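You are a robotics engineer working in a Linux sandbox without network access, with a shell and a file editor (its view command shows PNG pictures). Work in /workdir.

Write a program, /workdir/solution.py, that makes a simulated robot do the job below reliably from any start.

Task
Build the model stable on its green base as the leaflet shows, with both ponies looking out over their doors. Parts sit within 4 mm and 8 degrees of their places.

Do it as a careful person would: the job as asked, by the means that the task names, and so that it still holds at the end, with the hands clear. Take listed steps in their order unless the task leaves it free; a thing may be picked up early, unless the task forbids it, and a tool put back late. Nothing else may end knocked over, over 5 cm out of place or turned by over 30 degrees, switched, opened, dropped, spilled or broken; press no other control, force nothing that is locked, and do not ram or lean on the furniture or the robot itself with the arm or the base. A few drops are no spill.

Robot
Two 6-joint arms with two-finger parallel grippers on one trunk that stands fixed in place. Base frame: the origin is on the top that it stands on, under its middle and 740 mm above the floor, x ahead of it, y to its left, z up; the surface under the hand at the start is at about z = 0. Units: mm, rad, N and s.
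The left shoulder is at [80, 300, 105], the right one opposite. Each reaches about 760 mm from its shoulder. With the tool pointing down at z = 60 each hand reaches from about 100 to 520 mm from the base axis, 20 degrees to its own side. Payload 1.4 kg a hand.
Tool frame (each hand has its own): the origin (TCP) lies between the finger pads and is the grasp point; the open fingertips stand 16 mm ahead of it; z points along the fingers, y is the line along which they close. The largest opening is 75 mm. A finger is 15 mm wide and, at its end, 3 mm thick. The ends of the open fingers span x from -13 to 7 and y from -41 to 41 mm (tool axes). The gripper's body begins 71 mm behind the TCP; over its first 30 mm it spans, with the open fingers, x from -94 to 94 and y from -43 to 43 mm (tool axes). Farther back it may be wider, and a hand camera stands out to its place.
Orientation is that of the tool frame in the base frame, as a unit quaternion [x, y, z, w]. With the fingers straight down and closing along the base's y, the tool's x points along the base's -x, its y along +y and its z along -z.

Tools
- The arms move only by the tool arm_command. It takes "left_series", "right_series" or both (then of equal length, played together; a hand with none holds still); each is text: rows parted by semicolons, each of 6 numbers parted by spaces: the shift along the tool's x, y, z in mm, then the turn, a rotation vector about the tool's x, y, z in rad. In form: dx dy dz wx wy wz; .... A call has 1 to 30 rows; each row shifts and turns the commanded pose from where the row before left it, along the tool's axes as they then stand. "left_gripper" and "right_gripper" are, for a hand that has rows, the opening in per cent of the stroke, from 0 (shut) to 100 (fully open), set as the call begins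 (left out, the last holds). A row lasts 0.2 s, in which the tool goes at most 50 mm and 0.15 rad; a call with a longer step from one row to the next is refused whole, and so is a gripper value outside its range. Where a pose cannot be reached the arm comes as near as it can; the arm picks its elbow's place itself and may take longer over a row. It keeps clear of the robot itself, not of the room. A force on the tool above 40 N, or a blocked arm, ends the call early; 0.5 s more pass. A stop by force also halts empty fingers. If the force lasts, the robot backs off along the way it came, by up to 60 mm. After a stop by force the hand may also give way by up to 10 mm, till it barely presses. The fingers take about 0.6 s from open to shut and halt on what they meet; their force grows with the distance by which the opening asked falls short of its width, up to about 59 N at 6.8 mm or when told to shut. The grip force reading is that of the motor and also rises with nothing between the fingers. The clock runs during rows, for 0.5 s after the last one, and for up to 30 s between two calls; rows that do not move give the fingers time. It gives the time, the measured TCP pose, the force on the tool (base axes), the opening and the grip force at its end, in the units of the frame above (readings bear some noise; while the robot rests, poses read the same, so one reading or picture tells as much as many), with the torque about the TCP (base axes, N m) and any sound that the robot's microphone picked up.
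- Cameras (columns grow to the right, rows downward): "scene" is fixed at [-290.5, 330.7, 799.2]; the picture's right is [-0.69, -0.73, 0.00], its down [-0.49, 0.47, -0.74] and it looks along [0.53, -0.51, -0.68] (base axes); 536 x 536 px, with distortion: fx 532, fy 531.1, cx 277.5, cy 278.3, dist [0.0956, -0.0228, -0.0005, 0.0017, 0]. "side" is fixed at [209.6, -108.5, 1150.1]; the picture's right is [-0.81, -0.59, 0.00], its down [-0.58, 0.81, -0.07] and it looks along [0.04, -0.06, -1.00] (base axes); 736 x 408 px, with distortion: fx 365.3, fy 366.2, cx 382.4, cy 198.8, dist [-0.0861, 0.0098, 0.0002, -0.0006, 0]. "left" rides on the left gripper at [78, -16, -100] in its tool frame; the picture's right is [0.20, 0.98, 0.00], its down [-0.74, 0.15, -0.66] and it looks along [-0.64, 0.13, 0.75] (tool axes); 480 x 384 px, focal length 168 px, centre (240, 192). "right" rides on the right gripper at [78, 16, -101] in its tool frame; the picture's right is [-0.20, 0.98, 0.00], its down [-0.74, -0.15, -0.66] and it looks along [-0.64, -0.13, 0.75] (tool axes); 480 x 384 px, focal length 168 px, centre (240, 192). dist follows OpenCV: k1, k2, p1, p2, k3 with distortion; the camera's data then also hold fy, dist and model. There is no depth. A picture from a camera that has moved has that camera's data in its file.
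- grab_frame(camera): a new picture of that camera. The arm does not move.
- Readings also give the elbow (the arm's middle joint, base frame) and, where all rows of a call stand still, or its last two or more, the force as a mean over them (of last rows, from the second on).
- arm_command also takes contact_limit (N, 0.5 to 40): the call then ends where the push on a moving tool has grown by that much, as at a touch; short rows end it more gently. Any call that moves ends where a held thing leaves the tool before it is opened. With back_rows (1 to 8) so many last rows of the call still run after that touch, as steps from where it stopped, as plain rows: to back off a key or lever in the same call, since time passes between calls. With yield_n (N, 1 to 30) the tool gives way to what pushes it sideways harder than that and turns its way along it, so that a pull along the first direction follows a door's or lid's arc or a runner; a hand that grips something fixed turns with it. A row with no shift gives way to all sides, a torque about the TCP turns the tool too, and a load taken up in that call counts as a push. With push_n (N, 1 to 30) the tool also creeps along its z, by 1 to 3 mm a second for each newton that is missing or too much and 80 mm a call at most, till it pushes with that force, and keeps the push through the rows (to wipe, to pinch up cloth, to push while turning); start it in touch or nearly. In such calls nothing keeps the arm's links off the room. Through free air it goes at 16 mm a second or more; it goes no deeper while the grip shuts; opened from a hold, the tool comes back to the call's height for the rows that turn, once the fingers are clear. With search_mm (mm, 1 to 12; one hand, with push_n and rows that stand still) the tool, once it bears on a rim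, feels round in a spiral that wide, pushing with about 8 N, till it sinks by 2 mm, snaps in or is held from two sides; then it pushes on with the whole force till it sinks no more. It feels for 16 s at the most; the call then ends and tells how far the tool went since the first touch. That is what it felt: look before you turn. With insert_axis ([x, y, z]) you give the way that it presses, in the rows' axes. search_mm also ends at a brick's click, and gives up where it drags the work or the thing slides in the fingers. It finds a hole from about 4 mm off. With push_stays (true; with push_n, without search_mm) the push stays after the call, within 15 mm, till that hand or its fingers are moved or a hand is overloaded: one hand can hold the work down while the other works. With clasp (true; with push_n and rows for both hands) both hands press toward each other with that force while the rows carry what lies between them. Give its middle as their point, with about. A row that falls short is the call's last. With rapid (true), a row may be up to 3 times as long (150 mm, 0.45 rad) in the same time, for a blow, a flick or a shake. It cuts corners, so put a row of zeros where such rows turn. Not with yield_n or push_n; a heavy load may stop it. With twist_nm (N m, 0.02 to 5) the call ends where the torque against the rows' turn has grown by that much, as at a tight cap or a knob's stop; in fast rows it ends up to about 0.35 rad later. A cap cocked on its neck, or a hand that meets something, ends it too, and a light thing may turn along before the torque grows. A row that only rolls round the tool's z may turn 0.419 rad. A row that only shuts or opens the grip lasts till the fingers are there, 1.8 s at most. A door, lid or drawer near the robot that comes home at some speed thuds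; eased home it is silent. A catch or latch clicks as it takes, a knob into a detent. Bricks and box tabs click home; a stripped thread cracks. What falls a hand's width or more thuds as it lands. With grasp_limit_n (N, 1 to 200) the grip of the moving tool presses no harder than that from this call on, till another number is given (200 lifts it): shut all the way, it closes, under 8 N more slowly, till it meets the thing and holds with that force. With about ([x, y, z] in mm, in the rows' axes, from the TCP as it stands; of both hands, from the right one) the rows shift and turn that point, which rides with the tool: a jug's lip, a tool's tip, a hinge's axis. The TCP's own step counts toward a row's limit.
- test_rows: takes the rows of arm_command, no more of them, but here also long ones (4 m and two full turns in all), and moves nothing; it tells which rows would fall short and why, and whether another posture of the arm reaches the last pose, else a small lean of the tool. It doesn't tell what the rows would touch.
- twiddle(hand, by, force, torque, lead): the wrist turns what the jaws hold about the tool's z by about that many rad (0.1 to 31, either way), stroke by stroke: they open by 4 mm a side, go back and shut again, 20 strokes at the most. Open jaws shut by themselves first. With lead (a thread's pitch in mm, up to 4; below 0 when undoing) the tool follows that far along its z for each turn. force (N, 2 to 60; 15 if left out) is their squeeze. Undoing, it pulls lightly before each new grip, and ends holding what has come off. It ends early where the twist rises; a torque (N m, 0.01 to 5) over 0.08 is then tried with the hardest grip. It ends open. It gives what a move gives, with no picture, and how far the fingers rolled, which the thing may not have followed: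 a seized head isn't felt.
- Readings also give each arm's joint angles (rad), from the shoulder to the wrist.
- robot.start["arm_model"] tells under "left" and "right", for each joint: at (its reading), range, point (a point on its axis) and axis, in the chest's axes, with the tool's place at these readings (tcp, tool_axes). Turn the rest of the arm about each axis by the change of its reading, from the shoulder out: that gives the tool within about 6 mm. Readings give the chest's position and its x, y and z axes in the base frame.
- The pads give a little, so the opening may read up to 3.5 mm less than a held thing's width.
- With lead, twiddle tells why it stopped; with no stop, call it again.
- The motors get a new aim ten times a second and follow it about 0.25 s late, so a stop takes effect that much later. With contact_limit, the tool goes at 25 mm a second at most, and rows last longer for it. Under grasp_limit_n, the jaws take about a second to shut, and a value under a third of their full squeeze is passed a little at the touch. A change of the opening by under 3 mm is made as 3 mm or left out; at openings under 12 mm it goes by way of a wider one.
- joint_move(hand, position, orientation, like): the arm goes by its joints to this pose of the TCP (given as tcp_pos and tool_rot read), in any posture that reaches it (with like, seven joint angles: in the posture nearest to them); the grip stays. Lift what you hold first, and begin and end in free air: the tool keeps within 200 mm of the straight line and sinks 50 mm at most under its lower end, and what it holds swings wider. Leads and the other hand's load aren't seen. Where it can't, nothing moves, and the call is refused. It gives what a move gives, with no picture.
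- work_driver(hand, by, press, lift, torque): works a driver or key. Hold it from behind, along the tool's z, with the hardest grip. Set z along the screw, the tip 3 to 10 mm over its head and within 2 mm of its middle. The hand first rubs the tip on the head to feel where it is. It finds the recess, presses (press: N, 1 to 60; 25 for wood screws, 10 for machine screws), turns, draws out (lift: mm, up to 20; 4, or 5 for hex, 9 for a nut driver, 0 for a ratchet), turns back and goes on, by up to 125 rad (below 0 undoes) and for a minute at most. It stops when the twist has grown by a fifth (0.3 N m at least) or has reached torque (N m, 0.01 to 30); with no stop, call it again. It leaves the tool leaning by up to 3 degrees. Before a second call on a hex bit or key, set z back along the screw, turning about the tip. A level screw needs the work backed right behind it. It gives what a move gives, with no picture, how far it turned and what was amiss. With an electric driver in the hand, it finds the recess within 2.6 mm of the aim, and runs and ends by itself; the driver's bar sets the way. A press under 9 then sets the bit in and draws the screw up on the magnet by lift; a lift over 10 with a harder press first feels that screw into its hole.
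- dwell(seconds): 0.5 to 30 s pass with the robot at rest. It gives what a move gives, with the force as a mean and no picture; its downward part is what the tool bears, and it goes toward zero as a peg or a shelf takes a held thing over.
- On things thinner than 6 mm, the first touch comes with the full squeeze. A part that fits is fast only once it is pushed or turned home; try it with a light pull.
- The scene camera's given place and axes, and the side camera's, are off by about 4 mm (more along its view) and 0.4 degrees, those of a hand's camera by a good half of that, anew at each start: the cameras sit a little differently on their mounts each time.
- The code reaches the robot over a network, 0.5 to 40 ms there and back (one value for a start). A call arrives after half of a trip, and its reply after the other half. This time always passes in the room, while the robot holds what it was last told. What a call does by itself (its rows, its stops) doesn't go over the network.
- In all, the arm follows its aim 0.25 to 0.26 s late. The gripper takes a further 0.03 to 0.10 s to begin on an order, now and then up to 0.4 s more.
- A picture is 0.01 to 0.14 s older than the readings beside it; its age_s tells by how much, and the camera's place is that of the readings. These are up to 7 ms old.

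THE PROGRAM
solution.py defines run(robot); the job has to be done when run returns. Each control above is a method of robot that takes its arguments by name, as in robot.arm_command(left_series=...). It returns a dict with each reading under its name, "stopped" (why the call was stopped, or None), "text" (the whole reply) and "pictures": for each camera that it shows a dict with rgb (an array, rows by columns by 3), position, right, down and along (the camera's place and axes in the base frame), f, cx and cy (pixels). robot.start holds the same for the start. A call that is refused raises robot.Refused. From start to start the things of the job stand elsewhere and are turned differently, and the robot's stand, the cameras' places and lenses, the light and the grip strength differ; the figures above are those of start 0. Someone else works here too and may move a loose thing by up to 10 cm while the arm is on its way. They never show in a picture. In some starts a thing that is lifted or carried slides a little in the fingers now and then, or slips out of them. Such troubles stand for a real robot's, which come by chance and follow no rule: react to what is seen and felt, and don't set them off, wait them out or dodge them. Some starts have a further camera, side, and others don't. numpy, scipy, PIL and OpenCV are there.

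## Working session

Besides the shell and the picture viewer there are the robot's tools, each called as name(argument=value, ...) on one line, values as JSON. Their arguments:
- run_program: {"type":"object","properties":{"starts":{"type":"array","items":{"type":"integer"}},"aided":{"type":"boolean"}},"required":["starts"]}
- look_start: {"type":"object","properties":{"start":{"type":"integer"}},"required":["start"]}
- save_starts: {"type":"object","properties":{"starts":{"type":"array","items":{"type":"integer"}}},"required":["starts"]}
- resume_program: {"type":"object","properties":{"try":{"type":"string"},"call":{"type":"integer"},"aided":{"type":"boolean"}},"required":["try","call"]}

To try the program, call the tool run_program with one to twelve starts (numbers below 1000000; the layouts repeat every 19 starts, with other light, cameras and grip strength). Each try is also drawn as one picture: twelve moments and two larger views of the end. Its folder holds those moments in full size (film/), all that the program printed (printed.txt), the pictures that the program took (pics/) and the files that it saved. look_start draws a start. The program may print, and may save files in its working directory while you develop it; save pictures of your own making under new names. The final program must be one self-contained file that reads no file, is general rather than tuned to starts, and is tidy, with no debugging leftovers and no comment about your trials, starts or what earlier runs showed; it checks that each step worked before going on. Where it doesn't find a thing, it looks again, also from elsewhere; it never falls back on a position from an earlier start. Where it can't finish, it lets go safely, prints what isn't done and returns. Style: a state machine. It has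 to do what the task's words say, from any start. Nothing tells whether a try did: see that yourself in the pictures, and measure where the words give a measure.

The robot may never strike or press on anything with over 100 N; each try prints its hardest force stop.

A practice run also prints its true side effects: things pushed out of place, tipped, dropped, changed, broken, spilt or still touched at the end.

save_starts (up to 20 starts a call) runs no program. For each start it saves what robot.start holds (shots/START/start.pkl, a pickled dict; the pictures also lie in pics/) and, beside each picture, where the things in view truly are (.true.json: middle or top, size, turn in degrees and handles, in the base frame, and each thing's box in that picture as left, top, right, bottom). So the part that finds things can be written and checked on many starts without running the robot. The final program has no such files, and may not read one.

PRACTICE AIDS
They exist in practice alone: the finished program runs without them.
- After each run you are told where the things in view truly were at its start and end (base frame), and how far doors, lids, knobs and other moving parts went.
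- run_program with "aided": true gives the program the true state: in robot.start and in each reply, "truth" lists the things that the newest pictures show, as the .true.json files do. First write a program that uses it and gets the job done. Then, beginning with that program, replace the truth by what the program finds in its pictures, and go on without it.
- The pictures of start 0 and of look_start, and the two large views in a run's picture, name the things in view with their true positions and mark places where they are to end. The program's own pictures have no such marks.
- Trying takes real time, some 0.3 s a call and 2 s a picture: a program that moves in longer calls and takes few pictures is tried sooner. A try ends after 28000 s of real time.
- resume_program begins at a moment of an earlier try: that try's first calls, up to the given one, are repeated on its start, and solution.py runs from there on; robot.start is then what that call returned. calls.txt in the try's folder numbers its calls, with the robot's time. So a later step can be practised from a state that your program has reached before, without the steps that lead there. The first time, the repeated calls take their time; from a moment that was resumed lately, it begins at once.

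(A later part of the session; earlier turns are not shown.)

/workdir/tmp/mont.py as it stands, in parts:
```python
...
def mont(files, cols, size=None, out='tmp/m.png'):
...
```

```bash
cd /workdir; cat src/30_vision.py
```

```text
# ---------------------------------------------------------------- pictures

class View:
    """One picture with its lens."""

    def __init__(self, picture):
        self.rgb = picture["rgb"].astype(np.float32)
        self.focal = picture["f"]
        self.centre = np.array([picture["cx"], picture["cy"]]) - 0.5
        self.size = np.array(self.rgb.shape[1::-1])

    def project(self, points):
        return points[..., :2] / points[..., 2:] * self.focal + self.centre

    def rays(self, pixels):
        return np.concatenate([(pixels - self.centre) / self.focal, np.ones(pixels.shape[:-1] + (1,))], -1)

    def inside(self, pixels, border=3):
        return np.all((pixels > border) & (pixels < self.size - 1 - border), -1)

    def colours(self, pixels):
        grid = pixels.reshape(len(pixels), -1, 2).astype(np.float32)
        found = cv2.remap(self.rgb, grid, None, cv2.INTER_LINEAR, borderMode=cv2.BORDER_REPLICATE)
        return found.reshape(pixels.shape[:-1] + (3,))


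def tone(rgb):
    """A colour as two chroma values and a log brightness, so that shade and exposure matter little."""
    red, green, blue = np.moveaxis(rgb + 8, -1, 0)
    total = red + green + blue
    return np.stack([4 * (red - blue) / total, 4 * (2 * green - red - blue) / total, 0.8 * np.log(total)], -1)


TONES = tone(np.array(list(PAINTS.values()), float))


class Render:
    """What a view would show of some shapes, each given with its pose in the camera's frame."""
    NEAR = 20.0

    def __init__(self, view, items):
        self.view, self.items, self.parts = view, items, []
        for index, (shape, T) in enumerate(items):
            faces = shape.faces @ T[:3, :3].T
            faces[:, 0] += T[:3, 3]
            corners = apply(T, shape.corners)
            front = np.linalg.det(faces) < -1e-3
            if corners[:, 2].max() < self.NEAR or not front.any():
                continue
            outline = view.project(corners) if corners[:, 2].min() > 1 else np.array([[-1e9, -1e9], [1e9, 1e9]])
            planes = np.linalg.inv(faces[front].transpose(0, 2, 1)).astype(np.float32)
            self.parts.append((index, outline.min(0), outline.max(0), planes, shape.three[front], shape.paints[front]))

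    def cast(self, pixels):
        """The item, paint and plane (as n with n . p = 1) that is seen at each pixel; item -1 is none."""
        rays = self.view.rays(pixels).astype(np.float32)
        nearness, planes = np.zeros(len(rays)), np.zeros((len(rays), 3))
        items, paints = np.full(len(rays), -1), np.full(len(rays), PAINT["unknown"])
        for index, low, high, faces, three, paint in self.parts:
            chosen = np.nonzero(np.all((pixels >= low) & (pixels <= high), 1))[0]
            w, a, b = (rays[chosen] @ faces[:, k].T for k in range(3))
            w[(a < 0) | (b < 0) | (a + b * three > w) | (b > w)] = 0
            face, w = w.argmax(1), w.max(1)
            nearer = w > nearness[chosen]
            chosen, face = chosen[nearer], face[nearer]
            nearness[chosen], planes[chosen] = w[nearer], faces[face, 0]
            items[chosen], paints[chosen] = index, paint[face]
        return items, paints, planes

    def edge_points(self, wanted, spacing):
        """Evenly spaced points on the edges of these items: place, picture normal, item, edge, part of the edge."""
        ends = np.concatenate([apply(self.items[k][1], self.items[k][0].edges) for k in wanted])
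        counts = [len(self.items[k][0].edges) for k in wanted]
        item, number = np.repeat(wanted, counts), np.concatenate([np.arange(count) for count in counts])
        keep = ends[:, :, 2].max(1) > self.NEAR + 1
        ends, item, number = ends[keep], item[keep], number[keep]
        way = ends[:, 1] - ends[:, 0]
        cut = np.maximum(self.NEAR - ends[:, :, 2], 0) / np.maximum(abs(way[:, 2:]), 1e-9)
        a, b = ends[:, 0] + cut[:, :1] * way, ends[:, 1] - cut[:, 1:] * way
        along = self.view.project(b) - self.view.project(a)
        length = norm(along, axis=1)
        count = np.where(length > 2.5, np.clip((length - 2) // spacing, 1, 300), 0).astype(int)
        edge = np.repeat(np.arange(len(a)), count)
        rank = np.arange(len(edge)) - np.repeat(np.cumsum(count) - count, count)
        a, b, length = a[edge], b[edge], length[edge]
        part = (1 + (length - 2) * (rank + 0.5) / count[edge]) / length
        part = part * a[:, 2] / (part * a[:, 2] + (1 - part) * b[:, 2])
        normals = along[edge][:, ::-1] * [-1, 1] / length[:, None]
        return a + part[:, None] * (b - a), normals, item[edge], number[edge], part

    def edges(self, wanted, spacing=3.0):
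        """The points of these items' edges at which two different paints are seen to meet."""
        found = self.edge_points(wanted, spacing)
        keep = self.view.inside(self.view.project(found[0]))
        points, normals, item, number, part = (values[keep] for values in found)
        pixels = self.view.project(points)
        sides = [self.cast(pixels + step * normals) for step in (-0.3, 0.3)]
        depth = np.array([np.sum(planes * points, 1) - 1 for _, _, planes in sides])
        own = np.array([items == item for items, _, _ in sides])
        paints = np.array([paint for _, paint, _ in sides])
        contrast = TONES[paints[1]] - TONES[paints[0]]
        keep = (own & (abs(depth) < 2e-4)).any(0) & (depth < 1e-3).all(0) & (norm(contrast, axis=1) > 0.3)
        keep &= (paints != PAINT["unknown"]).all(0)
        for step in (-2.5, 2.5):
            keep[keep] = self.cast(pixels[keep] + step * normals[keep])[1] != PAINT["unknown"]
        return Edges(self.view, *(values[keep] for values in (points, normals, contrast, item, number, part)))


class Edges:
    """Points at which a picture should show an edge, and the search for these edges."""
    STEP = 0.5

    def __init__(self, view, points, normals, contrast, item, number, part):
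        self.view, self.points, self.normals, self.contrast = view, points, normals, contrast
        self.item, self.number, self.part = item, number, part
        self.offsets = self.profiles = self.strength = None

    def slopes(self):
        """How far each point moves along its normal in the picture for a twist in the camera's frame."""
        depth = self.points[:, 2:]
        inward = -np.sum(self.normals * self.points[:, :2], 1, keepdims=True) / depth
        gradient = np.hstack([self.normals, inward]) * self.view.focal / depth
        return np.hstack([gradient, np.cross(self.points, gradient)])

    def scan(self, reach):
        """Reads the picture across each edge; strength is 1 where the colour changes as much as expected."""
        steps = np.arange(-reach - 2.5, reach + 2.6, self.STEP)
        across = self.view.project(self.points)[:, None] + steps[:, None] * self.normals[:, None]
        sideways = (self.normals[:, ::-1] * [1, -1])[:, None]
        self.profiles = sum(self.view.colours(across + k * sideways) for k in (-1, 0, 1)) / 3
        tones = tone(self.profiles)
        expected = self.contrast / np.sum(self.contrast ** 2, 1, keepdims=True)
        self.strength = np.einsum("nsk,nk->ns", tones[:, 7:-3] - tones[:, 3:-7], expected)
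        self.offsets = steps[5:-5]

    def locate(self, expected, reach):
        """The offset and strength of the best edge near each expected offset."""
        away = (self.offsets - expected[:, None]) / reach
        best = (np.minimum(self.strength, 1) + 0.1 * self.strength - 0.3 * away ** 2 - 9 * (abs(away) > 1)).argmax(1)
        rows, middle, around = np.arange(len(best))[:, None], best[:, None] + 5, np.arange(-4, 5)
        light = (self.profiles[rows, middle + np.arange(-5, 6)] / 255) ** 2.2
        rise = np.einsum("nsk,nk->ns", light[:, 2:] - light[:, :-2], light[:, 8] - light[:, 2])
        rise = np.maximum(rise - 0.5 * rise[:, 2:-2].max(1, keepdims=True), 0) + 1e-9
        return self.offsets[best] + self.STEP * (rise @ around) / rise.sum(1), self.strength[rows[:, 0], best]


# ---------------------------------------------------------------- what is known of the room

class Frame:
    """A frame whose pose in its parent's is estimated, with a shape if it is a thing."""
    size = 6

    def __init__(self, name, parent, local, shape=None):
        self.name, self.parent, self.local, self.shape = name, parent, local, shape
        self.slot = None

    @property
    def world(self):
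        return self.local if self.parent is None else self.parent.world @ self.local

    def chain(self):
        return [self] + ([] if self.parent is None else self.parent.chain())

    def motions(self):
        return adjoint(self.world)

    def correct(self, change):
        self.local = self.local @ twist(change)


class Tool(Frame):
    """A hand's true frame: its joints read wrong by a constant, a sag under gravity and some play."""
    size = 18
    PLAY = np.array([2.0, 2.0, 2.0, 2.5, 4.0, 3.0]) * 1e-3
    SPREAD = np.r_[np.full(6, 0.025), np.full(6, 0.01), PLAY]

    def __init__(self, side):
        super().__init__(side + " hand", None, np.eye(4))
        self.side, self.errors, self.angles = side, np.zeros(self.size), np.zeros(6)

    def gains(self, angles):
        """How the errors add to the joint angles in this posture."""
        motions = joint_motions(self.side, angles)
        weight = apply(forward(self.side, angles), (-40, 0, -110))
        levers = -(motions[2] + motions[3] * weight[1] - motions[4] * weight[0]) / [1, 300, 300, 150, 150, 150]
        return np.hstack([np.eye(6), np.diag(levers), np.eye(6)])

    def true_angles(self, angles):
        return angles + self.gains(angles) @ self.errors

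    def read_angles(self, true):
        return true - self.gains(true) @ self.errors

    def set_angles(self, angles):
        self.angles = angles
        self.local = forward(self.side, self.true_angles(angles))

    def motions(self):
        return joint_motions(self.side, self.true_angles(self.angles)) @ self.gains(self.angles)

    def correct(self, change):
        self.errors += change
        self.set_angles(self.angles)


class Estimate:
    """A Kalman filter over all frames, fed with the edges that pictures show."""
    PIXEL_NOISE = 0.8

    def __init__(self):
        self.frames, self.covariance = [], np.zeros((0, 0))
        self.random = np.random.default_rng(0)

    def add(self, frame, spread):
        start = len(self.covariance)
        frame.slot = slice(start, start + frame.size)
        self.frames.append(frame)
        self.covariance = np.pad(self.covariance, (0, frame.size))
        self.loosen(frame, spread)
        return frame

    def loosen(self, frame, spread):
        self.covariance[frame.slot, frame.slot] += np.diag(np.square(spread))

    def put(self, frame, parent, local, spread):
        """Forgets what was known of a frame and gives it a new parent and pose."""
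        frame.parent, frame.local = parent, local
        self.covariance[frame.slot], self.covariance[:, frame.slot] = 0, 0
        self.loosen(frame, spread)

    def joints_read(self, tool, angles):
        """The play of a joint is drawn anew as far as the arm has moved."""
        moved = abs(angles - tool.angles)
        kept = np.where(moved > 5e-4, 0.8, 0.98) * np.exp(-norm(moved) / 0.3)
        play = slice(tool.slot.stop - 6, tool.slot.stop)
        self.covariance[play] *= kept[:, None]
        self.covariance[:, play] *= kept
        self.covariance[play, play] += np.diag(tool.PLAY ** 2 * (1 - kept ** 2))
        tool.errors[-6:] *= kept
        tool.set_angles(angles)

    def motions(self, frame, seen_from):
        """The twist of a frame in the frame seen_from, for each of the filter's states."""
        result = np.zeros((6, len(self.covariance)))
        for sign, chain in ((1, frame.chain()), (-1, seen_from.chain())):
            for link in chain:
                result[:, link.slot] += sign * link.motions()
        return adjoint(inverse(seen_from.world)) @ result

    def spread(self, frame, seen_from):
        """The standard deviations of a frame's pose against another, along its own axes."""
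        motions = self.motions(seen_from, frame)
        return np.sqrt(np.maximum(np.diag(motions @ self.covariance @ motions.T), 0))

    def correct(self, change):
        for frame in self.frames:
            if change[frame.slot].any():
                frame.correct(change[frame.slot])

    def observe(self, view, camera, things, others):
        """Fits the things to a picture; others only hide them. Tells how much of each thing's outline was found."""
        values, vectors = np.linalg.eigh(self.covariance)
        root = vectors[:, values > 1e-12] * np.sqrt(values[values > 1e-12])
        state, information = np.zeros(root.shape[1]), np.eye(root.shape[1])
        for turn in range(3):
            edges = self.expected_edges(view, camera, things, others)
            if len(edges.item) < 5:
                break
            effect = self.effect(edges, camera, things) @ root
            reach = np.clip(np.ceil(3 * np.percentile(norm(effect, axis=1), 80)), 3, 24) if turn == 0 else 5 - turn
            edges.scan(reach + 2)
            step = self.search(edges, effect) if turn == 0 else np.zeros(len(state))
            step, information = self.refine(edges, effect, state, step, (4.0, 2.5, 2.0)[turn])
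            self.correct(root @ step)
            state += step
        self.covariance = root @ np.linalg.solve(information, root.T)
        return self.support(view, camera, things, others)

    @staticmethod
    def expected_edges(view, camera, things, others):
        back = inverse(camera.world)
        render = Render(view, [(thing.shape, back @ thing.world) for thing in things + others])
        return render.edges(list(range(len(things))))

    def effect(self, edges, camera, things):
        """How far each edge point moves in the picture for each of the filter's states."""
        slopes, effect = edges.slopes(), np.zeros((len(edges.item), len(self.covariance)))
        for k in np.unique(edges.item):
            effect[edges.item == k] = slopes[edges.item == k] @ self.motions(things[k], camera)
        return effect

    def search(self, edges, effect):
        """Tries many likely states at once and narrows in on the one that meets the most edges."""
        values, vectors = np.linalg.eigh(effect.T @ effect)
        vectors = vectors[:, values > 100][:, -14:]
        shifts = (effect @ vectors / edges.STEP).astype(np.float32)
        gain = np.clip(edges.strength, 0, 0.8).astype(np.float32)
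        rows, middle = np.arange(len(gain)) * gain.shape[1], gain.shape[1] // 2
        best = np.zeros((1, vectors.shape[1]))
        for width in (1.2, 0.6, 0.4, 0.25, 0.15, 0.1, 0.05):
            moved = self.random.normal(size=(400, best.shape[1])) * (self.random.random((400, best.shape[1])) < 0.6)
            tries = np.vstack([best, best[self.random.integers(len(best), size=400)] + width * moved])
            blur = 0.5 + 0.3 * width * np.median(norm(shifts, axis=1))
            smooth = cv2.GaussianBlur(gain, (2 * int(2 * blur) + 1, 1), blur).ravel()
            where = np.clip(tries.astype(np.float32) @ shifts.T + (middle + 0.5), 0, 2 * middle).astype(np.int32)
            score = 0.5 * smooth[rows + where].sum(1) - 0.5 * np.sum(tries ** 2, 1)
            best = tries[np.argsort(-score)[:8]]
        return vectors @ best[0]

    def refine(self, edges, effect, state, step, reach):
        """Robust least squares on the edges' offsets."""
        for width in (reach / 2, reach / 4, 0.45):
            offsets, strength = edges.locate(effect @ step, reach)
            for _ in range(2):
                miss = (offsets - effect @ step) / width
                weights = np.clip(4 * strength - 0.6, 0, 1) / (1 + miss ** 2) ** 1.5 / self.PIXEL_NOISE ** 2
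                information = effect.T @ (weights[:, None] * effect) + np.eye(len(state))
                step = np.linalg.solve(information, effect.T @ (weights * offsets) - state)
        return step, information

    def support(self, view, camera, things, others):
        """For each thing, how many edge points should show and how many of them do."""
        edges = self.expected_edges(view, camera, things, others)
        found = np.zeros(len(edges.item), bool)
        if len(found):
            edges.scan(2)
            offsets, strength = edges.locate(np.zeros(len(found)), 1.5)
            found = (abs(offsets) < 1.0) & (strength > 0.25)
        return {thing: (np.sum(edges.item == k), np.sum(found[edges.item == k])) for k, thing in enumerate(things)}
```

```bash
cd /workdir; cat src/40_space.py src/50_arm.py
```

```text
# ---------------------------------------------------------------- free space

def beads(a, b, radius, count):
    """Balls (x, y, z, radius) along a line."""
    return np.column_stack([np.linspace(a, b, count), np.full(count, radius)])


def camera_mount(side):
    sign = SIDES[side]
    axes = np.array([(0.203 * sign, 0.979, 0), (-0.738, 0.153 * sign, -0.657), (-0.643, 0.133 * sign, 0.754)]).T
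    return pose(Rotation.from_matrix(axes).as_matrix(), (78, -16 * sign, -100.5))


def finger_balls():
    """Balls that fill the finger on the side of +y, with its pad at y = 0."""
    balls = []
    for z in (14.5, 9, 3, -4, -12, -21, -31, -42, -54):
        front, back, inner, outer = (np.interp(-z, -FINGER[:, 0], FINGER[:, k]) for k in range(1, 5))
        radius = (outer - inner) / 2
        ends = (front + 1 - radius, inner + radius, z), (back + min(radius, 4), inner + radius, z)
        balls.append(beads(*ends, radius, 2 + int((front - back) / (4 * radius + 2))))
    return np.vstack(balls + [beads((-2, 15, -66), (-80, 15, -66), 12, 5)])


def gripper_balls(side):
    """Balls that fill the gripper's body and the camera, in the tool's frame."""
    lens = camera_mount(side)[:3, 3] + (7, 0, -8)
    rails = [beads((x, -36, -86), (x, 36, -86), 15, 5) for x in (-5, -30, -55, -80)]
    return np.vstack(rails + [beads((-44, 0, -115), (-44, 0, -175), 38, 3), beads((-10, 0, -135), lens, 10, 7),
                              [(*lens, 21)]])


FINGER_BALLS = finger_balls()
GRIPPER_BALLS = {side: gripper_balls(side) for side in SIDES}
LINK_BALLS = {1: beads((0, 0, 130), (0, 0, UPPER_ARM), 45, 4), 2: beads((-60, 0, 50), FOREARM, 42, 5),
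              3: beads((0, 0, WRIST), (-65, 0, WRIST), 40, 3)}


def outline_balls(shape):
    """Points on the edges of a shape's solids."""
    points = []
    for T, half in shape.solids:
        for k, signs in itertools.product(range(3), itertools.product((-1, 1), repeat=2)):
            ends = np.array([np.insert(signs, k, end) for end in (-1, 1)]) * half
            points.append(beads(*apply(T, ends), 0, 2 + int(half[k] / 7)))
    return np.vstack(points)


def moved_balls(T, balls):
    return np.column_stack([apply(T, balls[:, :3]), balls[:, 3]])


def hand_balls(side, opening):
    finger = FINGER_BALLS + (0, opening / 2, 0, 0)
    return np.vstack([finger, finger * (1, -1, 1, 1), GRIPPER_BALLS[side]])


def arm_balls(side, q, hand):
    """The balls of an arm in this posture; hand holds those that ride with the tool."""
    frames = links(side, q)
    return np.vstack([moved_balls(frames[6], hand)] + [moved_balls(frames[k], LINK_BALLS[k]) for k in LINK_BALLS])


def fixed_solids():
    """The table, the robot's trunk and its shoulders."""
    solids = [(shift(z=-500), (3000, 3000, 500)), (shift(-20, 0, 300), (80, 60, 300))]
    return solids + [(shift(*shoulder(side)[:2], 55), (42, 42, 55)) for side in SIDES]


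class Space:
    """Boxes to keep clear of."""

    def __init__(self, solids):
        backs = np.array([inverse(T) for T, _ in solids], np.float32)
        self.turns = backs[:, :3, :3].transpose(1, 0, 2).reshape(-1, 3)
        self.shifts = backs[:, :3, 3].T[:, :, None]
        self.halves = np.array([half for _, half in solids], np.float32).T[:, :, None]

    def gaps(self, balls):
        """How far each ball is from the nearest box."""
        local = (self.turns @ balls[:, :3].T.astype(np.float32)).reshape(3, -1, len(balls)) + self.shifts
        beyond = abs(local) - self.halves
        outside = np.sqrt(np.sum(np.maximum(beyond, 0) ** 2, 0)) + np.minimum(beyond.max(0), 0)
        return outside.min(0) - balls[:, 3]

    def gap(self, balls):
        return float(self.gaps(balls).min())


JOINT_REACH = np.array([500.0, 500.0, 450.0, 340.0, 280.0, 130.0])


def joint_distance(a, b):
    return norm((a - b) * JOINT_REACH, axis=-1)


def find_way(start, goal, gap, random, margin=25.0):
    """Postures that lead from start to goal with gap(q) above a margin, which may narrow near the ends; or None."""
    ends = [(q, min(margin, gap(q) - 2)) for q in (start, goal)]

    def spare(q):
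        return gap(q) - min([margin] + [least + 0.08 * joint_distance(q, end) for end, least in ends])

    def advance(a, b):
        """The farthest posture toward b that can be reached from a, and whether that is b."""
        length, gone, reached = joint_distance(a, b), 0.0, a
        while True:
            q = a + (b - a) * min(gone / max(length, 1e-9), 1)
            room = spare(q)
            if room < 0:
                return reached, False
            if gone >= length:
                return b, True
            reached, gone = q, gone + max(6.0, 0.8 * room)

    def grow(tree, target):
        nearest = min(tree, key=lambda way: joint_distance(way[-1], target))
        reached, arrived = advance(nearest[-1], target)
        if arrived or joint_distance(reached, nearest[-1]) > 10:
            tree.append(nearest + [reached])
        return arrived

    def shorten(way):
        for _ in range(25 * (len(way) > 2)):
            i, j = sorted(random.choice(len(way) - 1, 2, replace=False))
            a, b = (way[k] + (way[k + 1] - way[k]) * random.random() for k in (i, j))
            if advance(a, b)[1]:
                way = way[:i + 1] + [a, b] + way[j + 1:]
        return way

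    if advance(start, goal)[1]:
        return [start, goal]
    trees = [[start]], [[goal]]
    for turn in range(400):
        mine, other = trees[turn % 2], trees[1 - turn % 2]
        middle = start + (goal - start) * random.random() + np.array([0, -0.15, -0.15, 0, 0, 0])
        target = np.clip(middle + random.normal(size=6) * min(0.15 + turn / 300, 0.7), JOINT_LOW + 0.05, JOINT_HIGH - 0.05)
        grow(mine, target)
        if grow(other, mine[-1][-1]):
            return shorten(trees[0][-1] + trees[1][-1][-2::-1])
    return None
# ---------------------------------------------------------------- driving an arm

class Trouble(Exception):
    """A step did not work out."""


FULL_OPENING = 75.0


def read_pose(reply, side):
    return pose(Rotation.from_quat(reply[side + "_tool_rot"]).as_matrix(), reply[side + "_tcp_pos"])


def read_angles(reply, side):
    angles, sign = reply[side + "_joint angles"], -SIDES[side]
    return np.array([sign * angles[0], angles[1], angles[3], angles[4], sign * (angles[5] - np.pi / 2), sign * angles[6]])


class Arm:
    """One arm with its gripper and camera. Goals are true poses; it allows for the readings' errors and for friction."""
    STICK = 0.002

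    def __init__(self, room, side, reply):
        self.room, self.side, estimate = room, side, room.estimate
        self.tool = estimate.add(Tool(side), Tool.SPREAD)
        self.camera = estimate.add(Frame("camera", self.tool, camera_mount(side)), (2, 2, 3, 0.005, 0.005, 0.005))
        self.fingers = [estimate.add(Frame("finger", self.tool, np.eye(4), finger_shape(sign)), np.zeros(6))
                        for sign in (1, -1)]
        self.body = Frame("gripper", self.tool, np.eye(4), Shape().box((-100, -50, -130), (18, 50, -64), "unknown").done())
        self.friction, self.bias = np.array([5.0, 7.0, 6.0, 9.0, 9.0, 8.0]) * 1e-3, np.zeros(6)
        self.commanded, self.command = read_pose(reply, side), read_angles(reply, side)
        self.opening, self.held = FULL_OPENING, None
        self.read(reply)

    def read(self, reply):
        self.room.estimate.joints_read(self.tool, read_angles(reply, self.side))
        self.opening = reply[self.side + "_opening"]
        width = self.opening if self.held is None else max(self.opening, self.held.width)
        for finger, sign in zip(self.fingers, (1, -1)):
            finger.local = shift(y=sign * width / 2)

    @property
    def posture(self):
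        return self.tool.true_angles(self.tool.angles)

    def balls(self, loaded=True):
        """The balls that ride with the tool."""
        balls = hand_balls(self.side, self.opening)
        if self.held is not None and loaded:
            balls = np.vstack([balls, moved_balls(self.held.local, outline_balls(self.held.shape))])
        return balls

    def send(self, commands, **options):
        """Commands these joint angles, one row each (more where a step is too long)."""
        poses = [forward(self.side, q) for q in commands]
        poses = [T for A, B in zip([self.commanded] + poses, poses) for T in line(A, B, 48, 0.145)]
        for first in range(0, len(poses), 30):
            batch = poses[first:first + 30]
            rows = [untwist(inverse(A) @ B) for A, B in zip([self.commanded] + batch, batch)]
            series = ";".join(" ".join(f"{value:.6f}" for value in row) for row in rows)
            reply = self.room.call("arm_command", **{self.side + "_series": series}, **options)
            self.commanded = batch[-1]
            if reply["stopped"] or "out of reach" in reply["text"]:
                self.commanded, self.command = read_pose(reply, self.side), self.tool.angles
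                return reply
        self.command = commands[-1]
        return reply

    def follow(self, postures, free=True, **options):
        """Moves through these true postures, leading each joint by its friction. Free moves teach that friction."""
        reached, command = self.tool.angles.copy(), self.command.copy()
        direction, commands = np.zeros(6), []
        for posture in postures:
            goal = self.tool.read_angles(posture)
            moves = abs(goal - reached) > self.STICK
            direction[moves], reached[moves] = np.sign(goal - reached)[moves], goal[moves]
            command = np.where(direction == 0, command, reached + self.bias + direction * self.friction)
            commands.append(np.clip(command, JOINT_LOW + 0.005, JOINT_HIGH - 0.005))
        reply = self.send(commands, **options)
        if free and not reply["stopped"]:
            short = np.clip(reached - self.tool.angles, -0.012, 0.012) * abs(direction)
            self.bias = np.clip(self.bias + 0.35 * short, -0.03, 0.03)
            self.friction = np.clip(self.friction + 0.12 * short * direction, 0.002, 0.025)
        return reply

    def postures(self, poses):
        postures = [solve(self.side, T) for T in poses]
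        if any(q is None for q in postures):
            raise Trouble(f"the {self.side} hand cannot reach that")
        return postures

    def slide(self, *goals, step=12.0, **options):
        """Moves in straight lines through these poses, by this many mm a row."""
        poses = [T for A, B in itertools.pairwise([self.tool.world, *goals]) for T in line(A, B, step, step / 200)]
        return self.follow(self.postures(poses), **options)

    def travel(self, goal):
        """Moves to a pose by a way that keeps clear of everything."""
        space, hand = self.room.space(self, self.held), self.balls()
        way = None
        for margin in (30.0, 20.0, 12.0):
            way = way or find_way(self.posture, self.postures([goal])[0],
                                  lambda q: space.gap(arm_balls(self.side, q, hand)), self.room.estimate.random, margin)
        if way is None:
            raise Trouble(f"the {self.side} hand finds no way")
        lengths = np.r_[0, np.cumsum(joint_distance(np.array(way[1:]), np.array(way[:-1])) + 1e-6)]
        gone, postures = 0.0, []
        while gone < lengths[-1]:
            q = np.array([np.interp(gone, lengths, column) for column in np.transpose(way)])
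            postures.append(q)
            gone += np.clip(min(0.7 * space.gap(arm_balls(self.side, q, hand)), 10 + 0.6 * gone,
                                10 + 0.4 * (lengths[-1] - gone)), 8, 45)
        self.follow(postures[1:] + [way[-1]])

    def grip(self, width, **options):
        """Sets the fingers to this opening, or shuts them."""
        return self.send([self.command] * 3, **{self.side + "_gripper": 100 * width / FULL_OPENING}, **options)

    def look(self):
        """Takes a picture and fits all that is known to it."""
        picture = self.room.call("grab_frame", camera=self.side)["pictures"][self.side]
        return self.room.observe(self, View(picture))
```

```bash
cd /workdir; cat dev/exp.py; cat solution.py; cat build.py
```

```text
# experiment harness: a Room initialised from the truth
import sys,json,pickle,time,os
sys.path.insert(0,'/workdir/dev');sys.path.insert(0,'/workdir/tmp')
from lib import *
np.set_printoptions(precision=2,suppress=True,linewidth=170)
def draw(view,edges,sc=2,crop=None,label=''):
    im=cv2.resize(view.rgb[...,::-1].astype('u1'),None,fx=sc,fy=sc,interpolation=cv2.INTER_CUBIC)
    if len(edges.item):
        edges.scan(2);off,q=edges.locate(np.zeros(len(edges.item)),1.5)
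        for uv,o,g in zip(view.project(edges.points),off,q):
            cv2.circle(im,tuple(np.round(((uv+.5)*sc-.5)*8).astype(int)),6,(255,0,255) if abs(o)<1 and g>.25 else (255,255,0),-1,cv2.LINE_AA,3)
    x,y,w,h=crop or (0,0,480,270);im=im[int(y*sc):int((y+h)*sc),int(x*sc):int((x+w)*sc)].copy();cv2.putText(im,str(label),(5,20),0,.7,(0,0,255),2);return im
def d6(T): return untwist(T)*[1,1,1,1/DEG,1/DEG,1/DEG]
class Room:
    def __init__(s,robot,n):
        s.robot=robot;s.estimate=Estimate();s.arms={};s.things=[];s.calls=0;s.pics=0
        s.arms={h:Arm(s,h,robot.start) for h in SIDES}
        s.table=Frame('table',None,np.eye(4),Shape().box((-200,-1200,-20),(700,1200,0),'table').done())
    def add(s,name,parent,T,shape,spread,width=0):
        f=s.estimate.add(Frame(name,parent,T,shape),spread);f.width=width;s.things.append(f);return f
    def call(s,name,**kw):
        r=getattr(s.robot,name)(**kw);s.calls+=1;s.last=r
        if 'left_opening' in r:
            for a in s.arms.values(): a.read(r)
            if r['stopped']: print('stopped:',r['stopped'])
        return r
    def space(s,arm,*without):
        sol=fixed_solids()+[(t.world@T,h) for t in s.things if t not in without for T,h in t.shape.solids]+getattr(s,'extra',[])
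        return Space(sol)
    def observe(s,arm,view):
        th=[t for t in s.things if norm(t.world[:3,3]-arm.camera.world[:3,3])<650]+arm.fingers;oth=[s.table,arm.body]
        r=s.estimate.observe(view,arm.camera,th,oth)
        cv2.imwrite('v%03d.png'%s.pics,draw(view,s.estimate.expected_edges(view,arm.camera,th,oth),2,label=s.pics));s.pics+=1
        return r
    def __getstate__(s): return {k:v for k,v in s.__dict__.items() if k not in('robot','last')}
    def save(s,name): pickle.dump(s,open('/workdir/tmp/%s.pkl'%name,'wb'));print('saved',name,'at call',s.calls)
def load(robot,name):
    s=pickle.load(open('/workdir/tmp/%s.pkl'%name,'rb'));s.robot=robot;return s
def down(p,yaw,tilt): return shift(*p)@rot_z(yaw)@rot_y(np.pi-tilt)
def setup4(robot):
    R=Room(robot,4);S=(2,2,0,0,0,.015)
    R.base=R.add('base',None,flat(282,-316,13*DEG),base_shape(),S)
    R.prack=R.add('prack',None,flat(375,9,-91*DEG),post_rack_shape(),S)
    R.wrack=R.add('wrack',None,flat(234,-63,22*DEG)@shift(0,39),panel_rack_shape(),S)
    R.posts=[R.add('post%d'%k,R.prack,shift(x,0,5),post_shape(),(.3,.3,0,.001,.001,.005),18) for k,x in enumerate(POST_HOLES)]
    R.vane=R.add('vane',R.prack,shift(VANE_HOLE,0,5)@rot_z(np.pi/2),vane_shape(),(.3,.3,0,.001,.001,.05),5)
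    wall=panel_shape('red',100,[(50.4,95.2,99.9,'white'),(17.2,53,82.5,'white'),(14.5,55.5,80,'unknown')]);div=panel_shape('tan',100,[(42.5,59.2,92.5,'bars')]);door=panel_shape('green',56,[(44,0,55,'white'),(38,5,50,'unknown')])
    R.panels=[R.add('panel%d'%k,R.wrack,shift(0,y,5),sh,(.3,.3,0,.003,0,.003),5) for k,(y,sh) in enumerate(zip(PANEL_SLOTS,[wall]*4+[div]+[door]*2))]
    R.brown=R.add('brown',None,flat(128,-533,-57*DEG)@shift(-6),pony_shape(),S,17);R.grey=R.add('grey',None,flat(189,-669,-105*DEG)@shift(-6),pony_shape(),S,17)
    R.extra=[(shift(700,0,150),(150,1000,150))]
    return R
def settle(A,goal,point=(0,0,0),tol=1.2,tries=5,tag=''):
    for k in range(tries):
        G=goal();W=A.tool.world;e=apply(W,point)-apply(G,point);ang=apart(W,G)[1]
        if tag: print(' ',tag,k,e,round(ang/DEG,2))
        if norm(e[:2])<tol and abs(e[2])<2 and ang<1.2*DEG: return True
        A.slide(G);A.look()
def pick(R,A,part,G,opening,back=(0,0,-40),lift=25):
    A.grip(opening);A.travel(part.world@G@shift(*back));A.look()
    settle(A,lambda:part.world@G@shift(*back),tol=2,tag='hover')
    A.slide(part.world@G);A.look();settle(A,lambda:part.world@G,tol=1.5,tag='at')
    r=A.grip(0);print('grip',r[A.side+'_opening'],r[A.side+'_gripper_force'])
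    A.look();L=inverse(A.tool.world)@part.world;print('in hand',d6(L@G))
    R.estimate.put(part,A.tool,L,(1.5,1.5,1,.02,.02,.03));A.held=part;A.look();print('in hand',d6(part.local@G))
    A.slide(shift(z=lift)@A.tool.world,step=5);A.look();print('in hand',d6(part.local@G),R.estimate.spread(part,A.tool))
def corner_pose(G,c,off,z,tx,ty):
    s=np.sign(c);return G@shift(off[0]*s[0],off[1]*s[1],z)@about(c,rot_y(s[0]*tx)@rot_x(-s[1]*ty))
import sys; sys.path.insert(0,'/workdir/dev')
from exp import *
def run(robot):
    R=load(robot,'e1');A=R.arms['right'];post=R.posts[5]
    for p in R.posts: p.shape=post_shape()
    target=lambda:R.base.world@shift(110,80,5)@rot_z(-np.pi/2)
    for k,(th,e,o,sx,sy) in enumerate([(10,4.5,5,1,-1)]*3+[(10,4.5,5,-1,1)]*3+[(7,4,5,1,-1)]*3+[(7,4,5,-1,1)]*3):
        c=np.array([9*sx,9*sy,0]);th*=DEG
        P=lambda off,z,t:corner_pose(target(),c,(off,off),z,t*th,t*th)@inverse(post.local)
        A.slide(P(-e,19,1));R.estimate.loosen(R.base,(2,2,0,0,0,.01));R.estimate.loosen(post,(1,.2,1,.002,.02,.002));A.look()
        n=R.calls;settle(A,lambda:P(-e,16,1),apply(post.local,c),tol=1.5);n=(R.calls-n)//2
        e0=apply(inverse(target())@post.world,c)-c
        A.slide(P(-e,9,1),P(o,8.5,1),step=3,free=False);A.look();e1=apply(inverse(target())@post.world,c)-c
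        A.slide(P(o,6,.3),P(.3*o,-2,0),step=4,free=False);R.estimate.loosen(R.base,(1,1,0,0,0,.005));A.look()
        print(k,n,e0,e1,'end',d6(inverse(target())@post.world),d6(R.base.world)[[0,1,5]],d6(post.local)[[0,2]])
        A.slide(P(0,2,0),P(0,20,0),step=5,free=False)
    print(A.friction*1e3,A.bias*1e3)
import glob
parts=[open(f).read().strip('\n') for f in sorted(glob.glob('/workdir/src/[0-9]*.py'))]
open('/workdir/dev/lib.py','w').write('\n\n\n'.join(parts)+'\n')
```

View /workdir/start0/pics/000_scene.png

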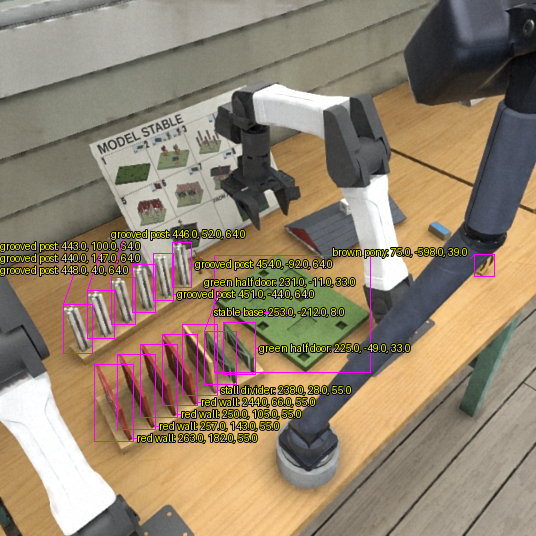

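```bash
cd /workdir; cat tmp/mont.py tmp/show.py tmp/zoom.py; ls runs/011_start4 | head -30; ls runs/010_start4; cat runs/011_start4/printed.txt; ls pics shots/4 shots/4/pics
```

```text
import cv2, numpy as np, sys, os
def mont(files, cols, size=None, out='tmp/m.png'):
    ims=[]
    for f in files:
        im=cv2.imread(f) if isinstance(f,str) else f
        if im is None: im=np.zeros((10,10,3),np.uint8)
        if size:
            s=min(size[0]/im.shape[1], size[1]/im.shape[0])
            im=cv2.resize(im,None,fx=s,fy=s,interpolation=cv2.INTER_AREA if s<1 else cv2.INTER_CUBIC)
        ims.append(im)
    W=max(i.shape[1] for i in ims);H=max(i.shape[0] for i in ims)
    rows=(len(ims)+cols-1)//cols
    M=np.zeros((rows*H,cols*W,3),np.uint8)
    for k,i in enumerate(ims):
        r,c=divmod(k,cols); M[r*H:r*H+i.shape[0],c*W:c*W+i.shape[1]]=i
    cv2.imwrite(out,M)
import sys,pickle,cv2,numpy as np
sys.path.insert(0,'/workdir/tmp')
from mont import mont
run=sys.argv[1];idx=[int(a) for a in sys.argv[2].split(',')];cols=int(sys.argv[3]);sc=float(sys.argv[4]);hh=int(sys.argv[5]) if len(sys.argv)>5 else 384
import glob
L=pickle.load(open(glob.glob(f'runs/{run}*/log.pkl')[0],'rb'))
ims=[]
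for i in idx:
    im=cv2.resize(L[i]['pic']['rgb'][:hh,:,::-1],None,fx=sc,fy=sc,interpolation=cv2.INTER_CUBIC)
    cv2.putText(im,str(i),(5,20),0,.7,(255,0,255),2);ims.append(im)
mont(ims,cols)
import sys,pickle,cv2,numpy as np,glob
sys.path.insert(0,'/workdir/tmp')
from mont import mont
# usage: zoom.py run cols scale i:x:y:w:h ...
run=sys.argv[1];cols=int(sys.argv[2]);sc=int(sys.argv[3])
L=pickle.load(open(glob.glob(f'runs/{run}*/log.pkl')[0],'rb'))
ims=[]
for a in sys.argv[4:]:
    i,x,y,w,h=map(int,a.split(':'))
    im=cv2.resize(L[i]['pic']['rgb'][y:y+h,x:x+w,::-1],None,fx=sc,fy=sc,interpolation=cv2.INTER_CUBIC)
    for u in range((x+9)//10*10,x+w,10):
        cv2.line(im,(int((u-x+.5)*sc),0),(int((u-x+.5)*sc),6),(255,0,255),1)
        if u%20==0: cv2.putText(im,str(u),(int((u-x+.5)*sc)-12,18),0,.4,(255,0,255),1)
    for u in range((y+9)//10*10,y+h,10):
        cv2.line(im,(0,int((u-y+.5)*sc)),(6,int((u-y+.5)*sc)),(255,0,255),1)
        if u%20==0: cv2.putText(im,str(u),(8,int((u-y+.5)*sc)+4),0,.4,(255,0,255),1)
    cv2.putText(im,'#%d'%i,(im.shape[1]-50,im.shape[0]-8),0,.6,(255,255,0),2);ims.append(im)
mont(ims,cols)
calls.txt
film
film.png
pics
printed.txt
solution.py
v010.png
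v011.png
v012.png
v013.png
v014.png
v015.png
v016.png
v017.png
v018.png
v019.png
v020.png
v021.png
v022.png
v023.png
v024.png
v025.png
v026.png
v027.png
v028.png
v029.png
v030.png
v031.png
v032.png
v033.png
calls.txt
film
film.png
pics
printed.txt
solution.py
v000.png
v001.png
v002.png
v003.png
v004.png
v005.png
v006.png
v007.png
v008.png
v009.png
v010.png
v011.png
v012.png
v013.png
v014.png
v015.png
v016.png
v017.png
v018.png
v019.png
v020.png
v021.png
v022.png
v023.png
v024.png
v025.png
v026.png
v027.png
v028.png
v029.png
v030.png
v031.png
v032.png
v033.png
v034.png
v035.png
v036.png
v037.png
v038.png
v039.png
v040.png
v041.png
v042.png
v043.png
v044.png
v045.png
v046.png
v047.png
v048.png
v049.png
v050.png
v051.png
v052.png
v053.png
v054.png
v055.png
v056.png
v057.png
v058.png
v059.png
v060.png
0 1 [-3.4   4.22 16.28] [ 3.89 -2.24 10.59] end [ 3.94 -1.83 11.17  0.99  0.01 -0.52] [ 286.51 -314.17   13.32] [34.97 93.4 ]
1 1 [-4.69  3.54 16.16] [ 5.18 -2.29 10.36] end [ 5.25 -1.97 10.84  1.22 -0.18 -0.31] [ 286.71 -314.12   13.3 ] [35.14 93.71]
2 1 [-4.51  4.45 15.42] [ 5.79 -3.43 10.11] end [ 7.28 -4.51 10.28  0.74 -0.72 -0.32] [ 286.91 -314.15   13.3 ] [35.33 94.19]
3 3 [ 4.27 -4.35 14.87] [-3.93  5.54 10.29] end [-4.65  6.63 10.26  1.76  0.38  0.43] [ 287.39 -313.94   13.26] [35.37 94.47]
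4 5 [ 3.79 -5.51 15.03] [-0.11  2.37  9.16] end [-0.03  2.37  9.17  1.29 -0.66  0.12] [ 287.6  -313.93   13.25] [35.4  94.52]
5 5 [ 5.23 -5.33 16.04] [0.78 1.34 8.03] end [ 0.4   1.36 -0.88 -0.08 -0.48  0.26] [ 287.79 -313.99   13.24] [35.5  94.45]
6 1 [-4.46  3.08 15.76] [ 5.87 -1.69 10.17] end [ 6.39 -1.48 10.51  0.88 -0.66 -0.04] [ 287.67 -314.03   13.35] [35.58 94.21]
7 2 [-3.74  4.09 15.67] [ 4.4  -2.1  10.21] end [ 4.49 -1.91 10.58  0.86 -0.11 -0.34] [ 287.71 -313.96   13.35] [35.74 94.12]
8 1 [-2.88  3.42 16.32] [ 4.34 -2.02 10.1 ] end [ 4.53 -1.8  10.45  0.89 -0.1  -0.21] [ 287.61 -313.93   13.34] [35.83 94.19]
9 0 [ 3.93 -4.81 17.01] [0.44 1.44 8.22] end [ 0.21  1.3  -1.28 -0.09 -0.59  0.28] [ 287.6  -314.14   13.34] [35.87 94.29]
10 3 [ 2.85 -3.63 17.38] [0.47 1.45 7.8 ] end [ 0.28  1.5  -0.89 -0.23 -0.83  0.4 ] [ 287.62 -314.12   13.37] [35.87 94.45]
11 4 [ 4.41 -3.29 16.03] [0.5  1.51 7.71] end [ 0.24  1.53 -1.07 -0.24 -0.66  0.15] [ 287.62 -314.19   13.45] [35.91 94.49]
[ 3.67 12.68 10.47  8.28 10.1   5.33] [-0.08  0.99 -7.04  4.51 -0.16  2.82]
pics:

shots/4:
pics
start.pkl

shots/4/pics:
000_left.json
000_left.png
000_left.true.json
000_right.json
000_right.png
000_right.true.json
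000_scene.json
000_scene.png
000_scene.true.json
000_side.json
000_side.png
000_side.true.json
```

```bash
cd /workdir; python -c "
import sys;sys.path.insert(0,'tmp')
from mont import mont
mont(['runs/010_start4/v003.png','runs/010_start4/v006.png','runs/011_start4/v011.png','runs/011_start4/v012.png'],2)"; cat runs/010_start4/solution.py; cat runs/010_start4/printed.txt
```

```text
import sys; sys.path.insert(0,'/workdir/dev')
from exp import *
def run(robot):
    R=setup4(robot);A=R.arms['right']
    A.slide(shift(-60,0,50)@A.tool.world@rot_y(-.3))
    for p,y,t in (((330,-330,230),0,25),((280,-250,170),50,10),((300,-400,200),-50,20),((350,-150,220),20,25)):
        A.travel(down(p,y*DEG,t*DEG));r=A.look();print({t.name:(int(a),int(b)) for t,(a,b) in r.items() if a>20})
    post=R.posts[5];G=down((0,0,100),np.pi/2,20*DEG)
    pick(R,A,post,G,32)
    target=lambda:R.base.world@shift(110,80,5)@rot_z(-np.pi/2)
    goal=lambda d:(lambda:shift(*d)@target()@inverse(post.local))
    A.travel(goal((0,0,35))());A.look();R.save('e1')
    rng=np.random.default_rng(1)
    for k in range(6):
        d=np.r_[rng.uniform(-2,2,2),16]
        settle(A,goal(d),post.local[:3,3],tag='al',tol=1.5)
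        A.slide(goal(d*[1,1,0]+[0,0,9])(),step=3,free=False);A.look();print('touch',d,d6(inverse(target())@post.world))
        t=R.last.get('time');r=A.send([A.command]*2,push_n=8,search_mm=5,insert_axis=list(A.tool.world[:3,:3].T@-UP))
        print(r['text'].split('left_tcp_pos')[0],r['text'].split('chest axes')[1][50:])
        A.commanded,A.command=read_pose(r,'right'),A.tool.angles
        R.estimate.loosen(R.base,(2,2,0,0,0,.01));R.estimate.loosen(post,(1,.3,1,.003,.02,.003));A.look();A.look();print('after',d6(inverse(target())@post.world),d6(R.base.world),d6(post.local@G))
        A.slide(shift(z=22)@A.tool.world,step=5,free=False);R.estimate.loosen(R.base,(2,2,0,0,0,.01));A.look()
    print(A.friction*1e3,A.bias*1e3)
{'base': (205, 151), 'prack': (66, 47), 'post4': (54, 45), 'post5': (75, 66)}
{'base': (356, 240), 'prack': (52, 32), 'wrack': (170, 116), 'post4': (37, 16), 'post5': (51, 36), 'panel0': (125, 43), 'panel1': (113, 62), 'panel2': (118, 84), 'panel3': (112, 87), 'panel4': (111, 92), 'panel5': (71, 25), 'panel6': (33, 8), 'finger': (33, 27)}
{'base': (179, 163), 'brown': (65, 35), 'finger': (38, 37)}
{'base': (192, 167), 'prack': (192, 127), 'post0': (49, 42), 'post1': (35, 28), 'post2': (49, 40), 'post3': (65, 57), 'post4': (65, 52), 'post5': (65, 56), 'panel4': (34, 30), 'panel5': (21, 16), 'panel6': (29, 18)}
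  hover 0 [0.43 0.48 0.12] 0.47
  at 0 [0.82 1.05 1.12] 0.5
grip 17.1 50.3
in hand [ 1.05 -1.11 -0.4   0.12  0.24  0.42]
in hand [ 1.16  0.08 -0.24  0.91  0.13  0.43]
in hand [ 1.05  0.08 -0.43  0.89 -0.16  0.34] [0.26 0.73 0.79 0.01 0.   0.01]
saved e1 at call 21
  al 0 [ 1.49 -4.74 18.14] 0.64
  al 1 [ 0.78 -2.14 -0.74] 0.13
  al 2 [-0.46  0.27 -0.18] 0.12
touch [ 0.05  1.8  16.  ] [-2.36  0.81 11.18  0.22  0.14  0.08]
time: 48.5
 01, 0.0001, 1.0]]
after [-2.    8.24 10.69  3.6   2.03  0.25] [ 286.08 -314.23   -0.      0.     -0.     13.32] [ 1.06  0.03 -0.52  0.88 -0.13  0.29]
  al 0 [-7.11 -2.56 -1.19] 1.94
  al 1 [-8.38 -6.56 -4.9 ] 1.05
  al 2 [-8.45 -6.58 -4.92] 1.68
  al 3 [-8.43 -6.55 -4.95] 1.81
  al 4 [-8.49 -6.5  -4.88] 1.96
touch [-1.42  1.79 16.  ] [-3.81 -2.5  10.96 -0.25  0.38  0.4 ]
time: 73.3
 01, 0.0001, 1.0]]
after [-3.8   3.81 10.51  2.92  2.25  0.75] [ 286.14 -314.17   -0.     -0.     -0.     13.24] [ 1.4   0.23 -0.51  0.83  0.11  0.25]
  al 0 [-5.13 -2.52  5.78] 1.81
  al 1 [-2.28 -5.57 -5.38] 1.6
  al 2 [-2.09 -5.2  -5.17] 1.49
  al 3 [-2.08 -3.55 -5.02] 1.05
  al 4 [ 0.9  -1.03 -2.14] 0.36
touch [-0.75 -0.31 16.  ] [ 1.28 -4.73 10.66 -0.43 -0.06  0.35]
time: 98.1
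 01, 0.0001, 1.0]]
after [ 1.98  8.2   9.71  4.47 -1.34  0.92] [ 286.38 -314.16    0.     -0.     -0.     13.25] [ 1.46  0.25 -0.77  1.44  0.4  -0.03]
  al 0 [3.85 0.18 8.01] 2.88
  al 1 [-6.54  9.96 -7.23] 2.91
  al 2 [-3.55  8.03 -6.52] 2.42
  al 3 [-4.11  5.61 -7.25] 1.96
  al 4 [-5.24  6.04 -4.42] 1.85
touch [ 1.31 -0.36 16.  ] [-3.81  0.7   8.97 -0.17  0.79 -0.21]
time: 123.5
 01, 0.0001, 1.0]]
after [-1.93 16.24  8.69  8.45 -2.42 -1.06] [ 286.38 -314.13   -0.     -0.      0.     13.23] [ 1.56  0.33 -0.84  2.44  0.59 -0.62]
  al 0 [-3.06  8.82  6.72] 4.93
  al 1 [-20.25   6.94 -12.03] 4.95
  al 2 [-16.23   1.5   -9.63] 4.09
  al 3 [-18.54  -1.13 -11.54] 4.18
  al 4 [-12.31  -2.64  -8.31] 3.23
touch [ 0.2  -1.89 16.  ] [  2.84 -15.89   2.76  -3.09  -0.11  -0.31]
time: 149.9
 01, 0.0001, 1.0]]
after [ 0.34 10.04 -4.12  6.7   2.61  0.96] [ 286.48 -314.12   -0.     -0.      0.     13.23] [ 1.92  0.15 -0.66  1.97  0.63 -0.63]
  al 0 [-10.28 -14.26  -3.46] 3.2
  al 1 [-20.56 -21.47 -13.16] 5.49
  al 2 [-15.03 -15.53  -6.09] 4.03
  al 3 [-12.77 -11.04  -4.09] 2.99
  al 4 [-10.46  -8.32  -1.48] 2.34
touch [ 1.01  0.15 16.  ] [  4.17 -25.    -6.86  -4.6   -0.88  -0.06]
time: 168.9
 0]]
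after [  4.33 -31.1  -68.56 -10.15  -0.52   0.06] [ 286.85 -314.29   -0.     -0.     -0.     13.27] [ 2.43 -0.42  0.34  1.83  0.62 -0.53]
[ 6.57 21.45 21.19 19.68 21.17 20.59] [ -1.98 -29.86 -30.   -30.   -11.06   6.49]
```

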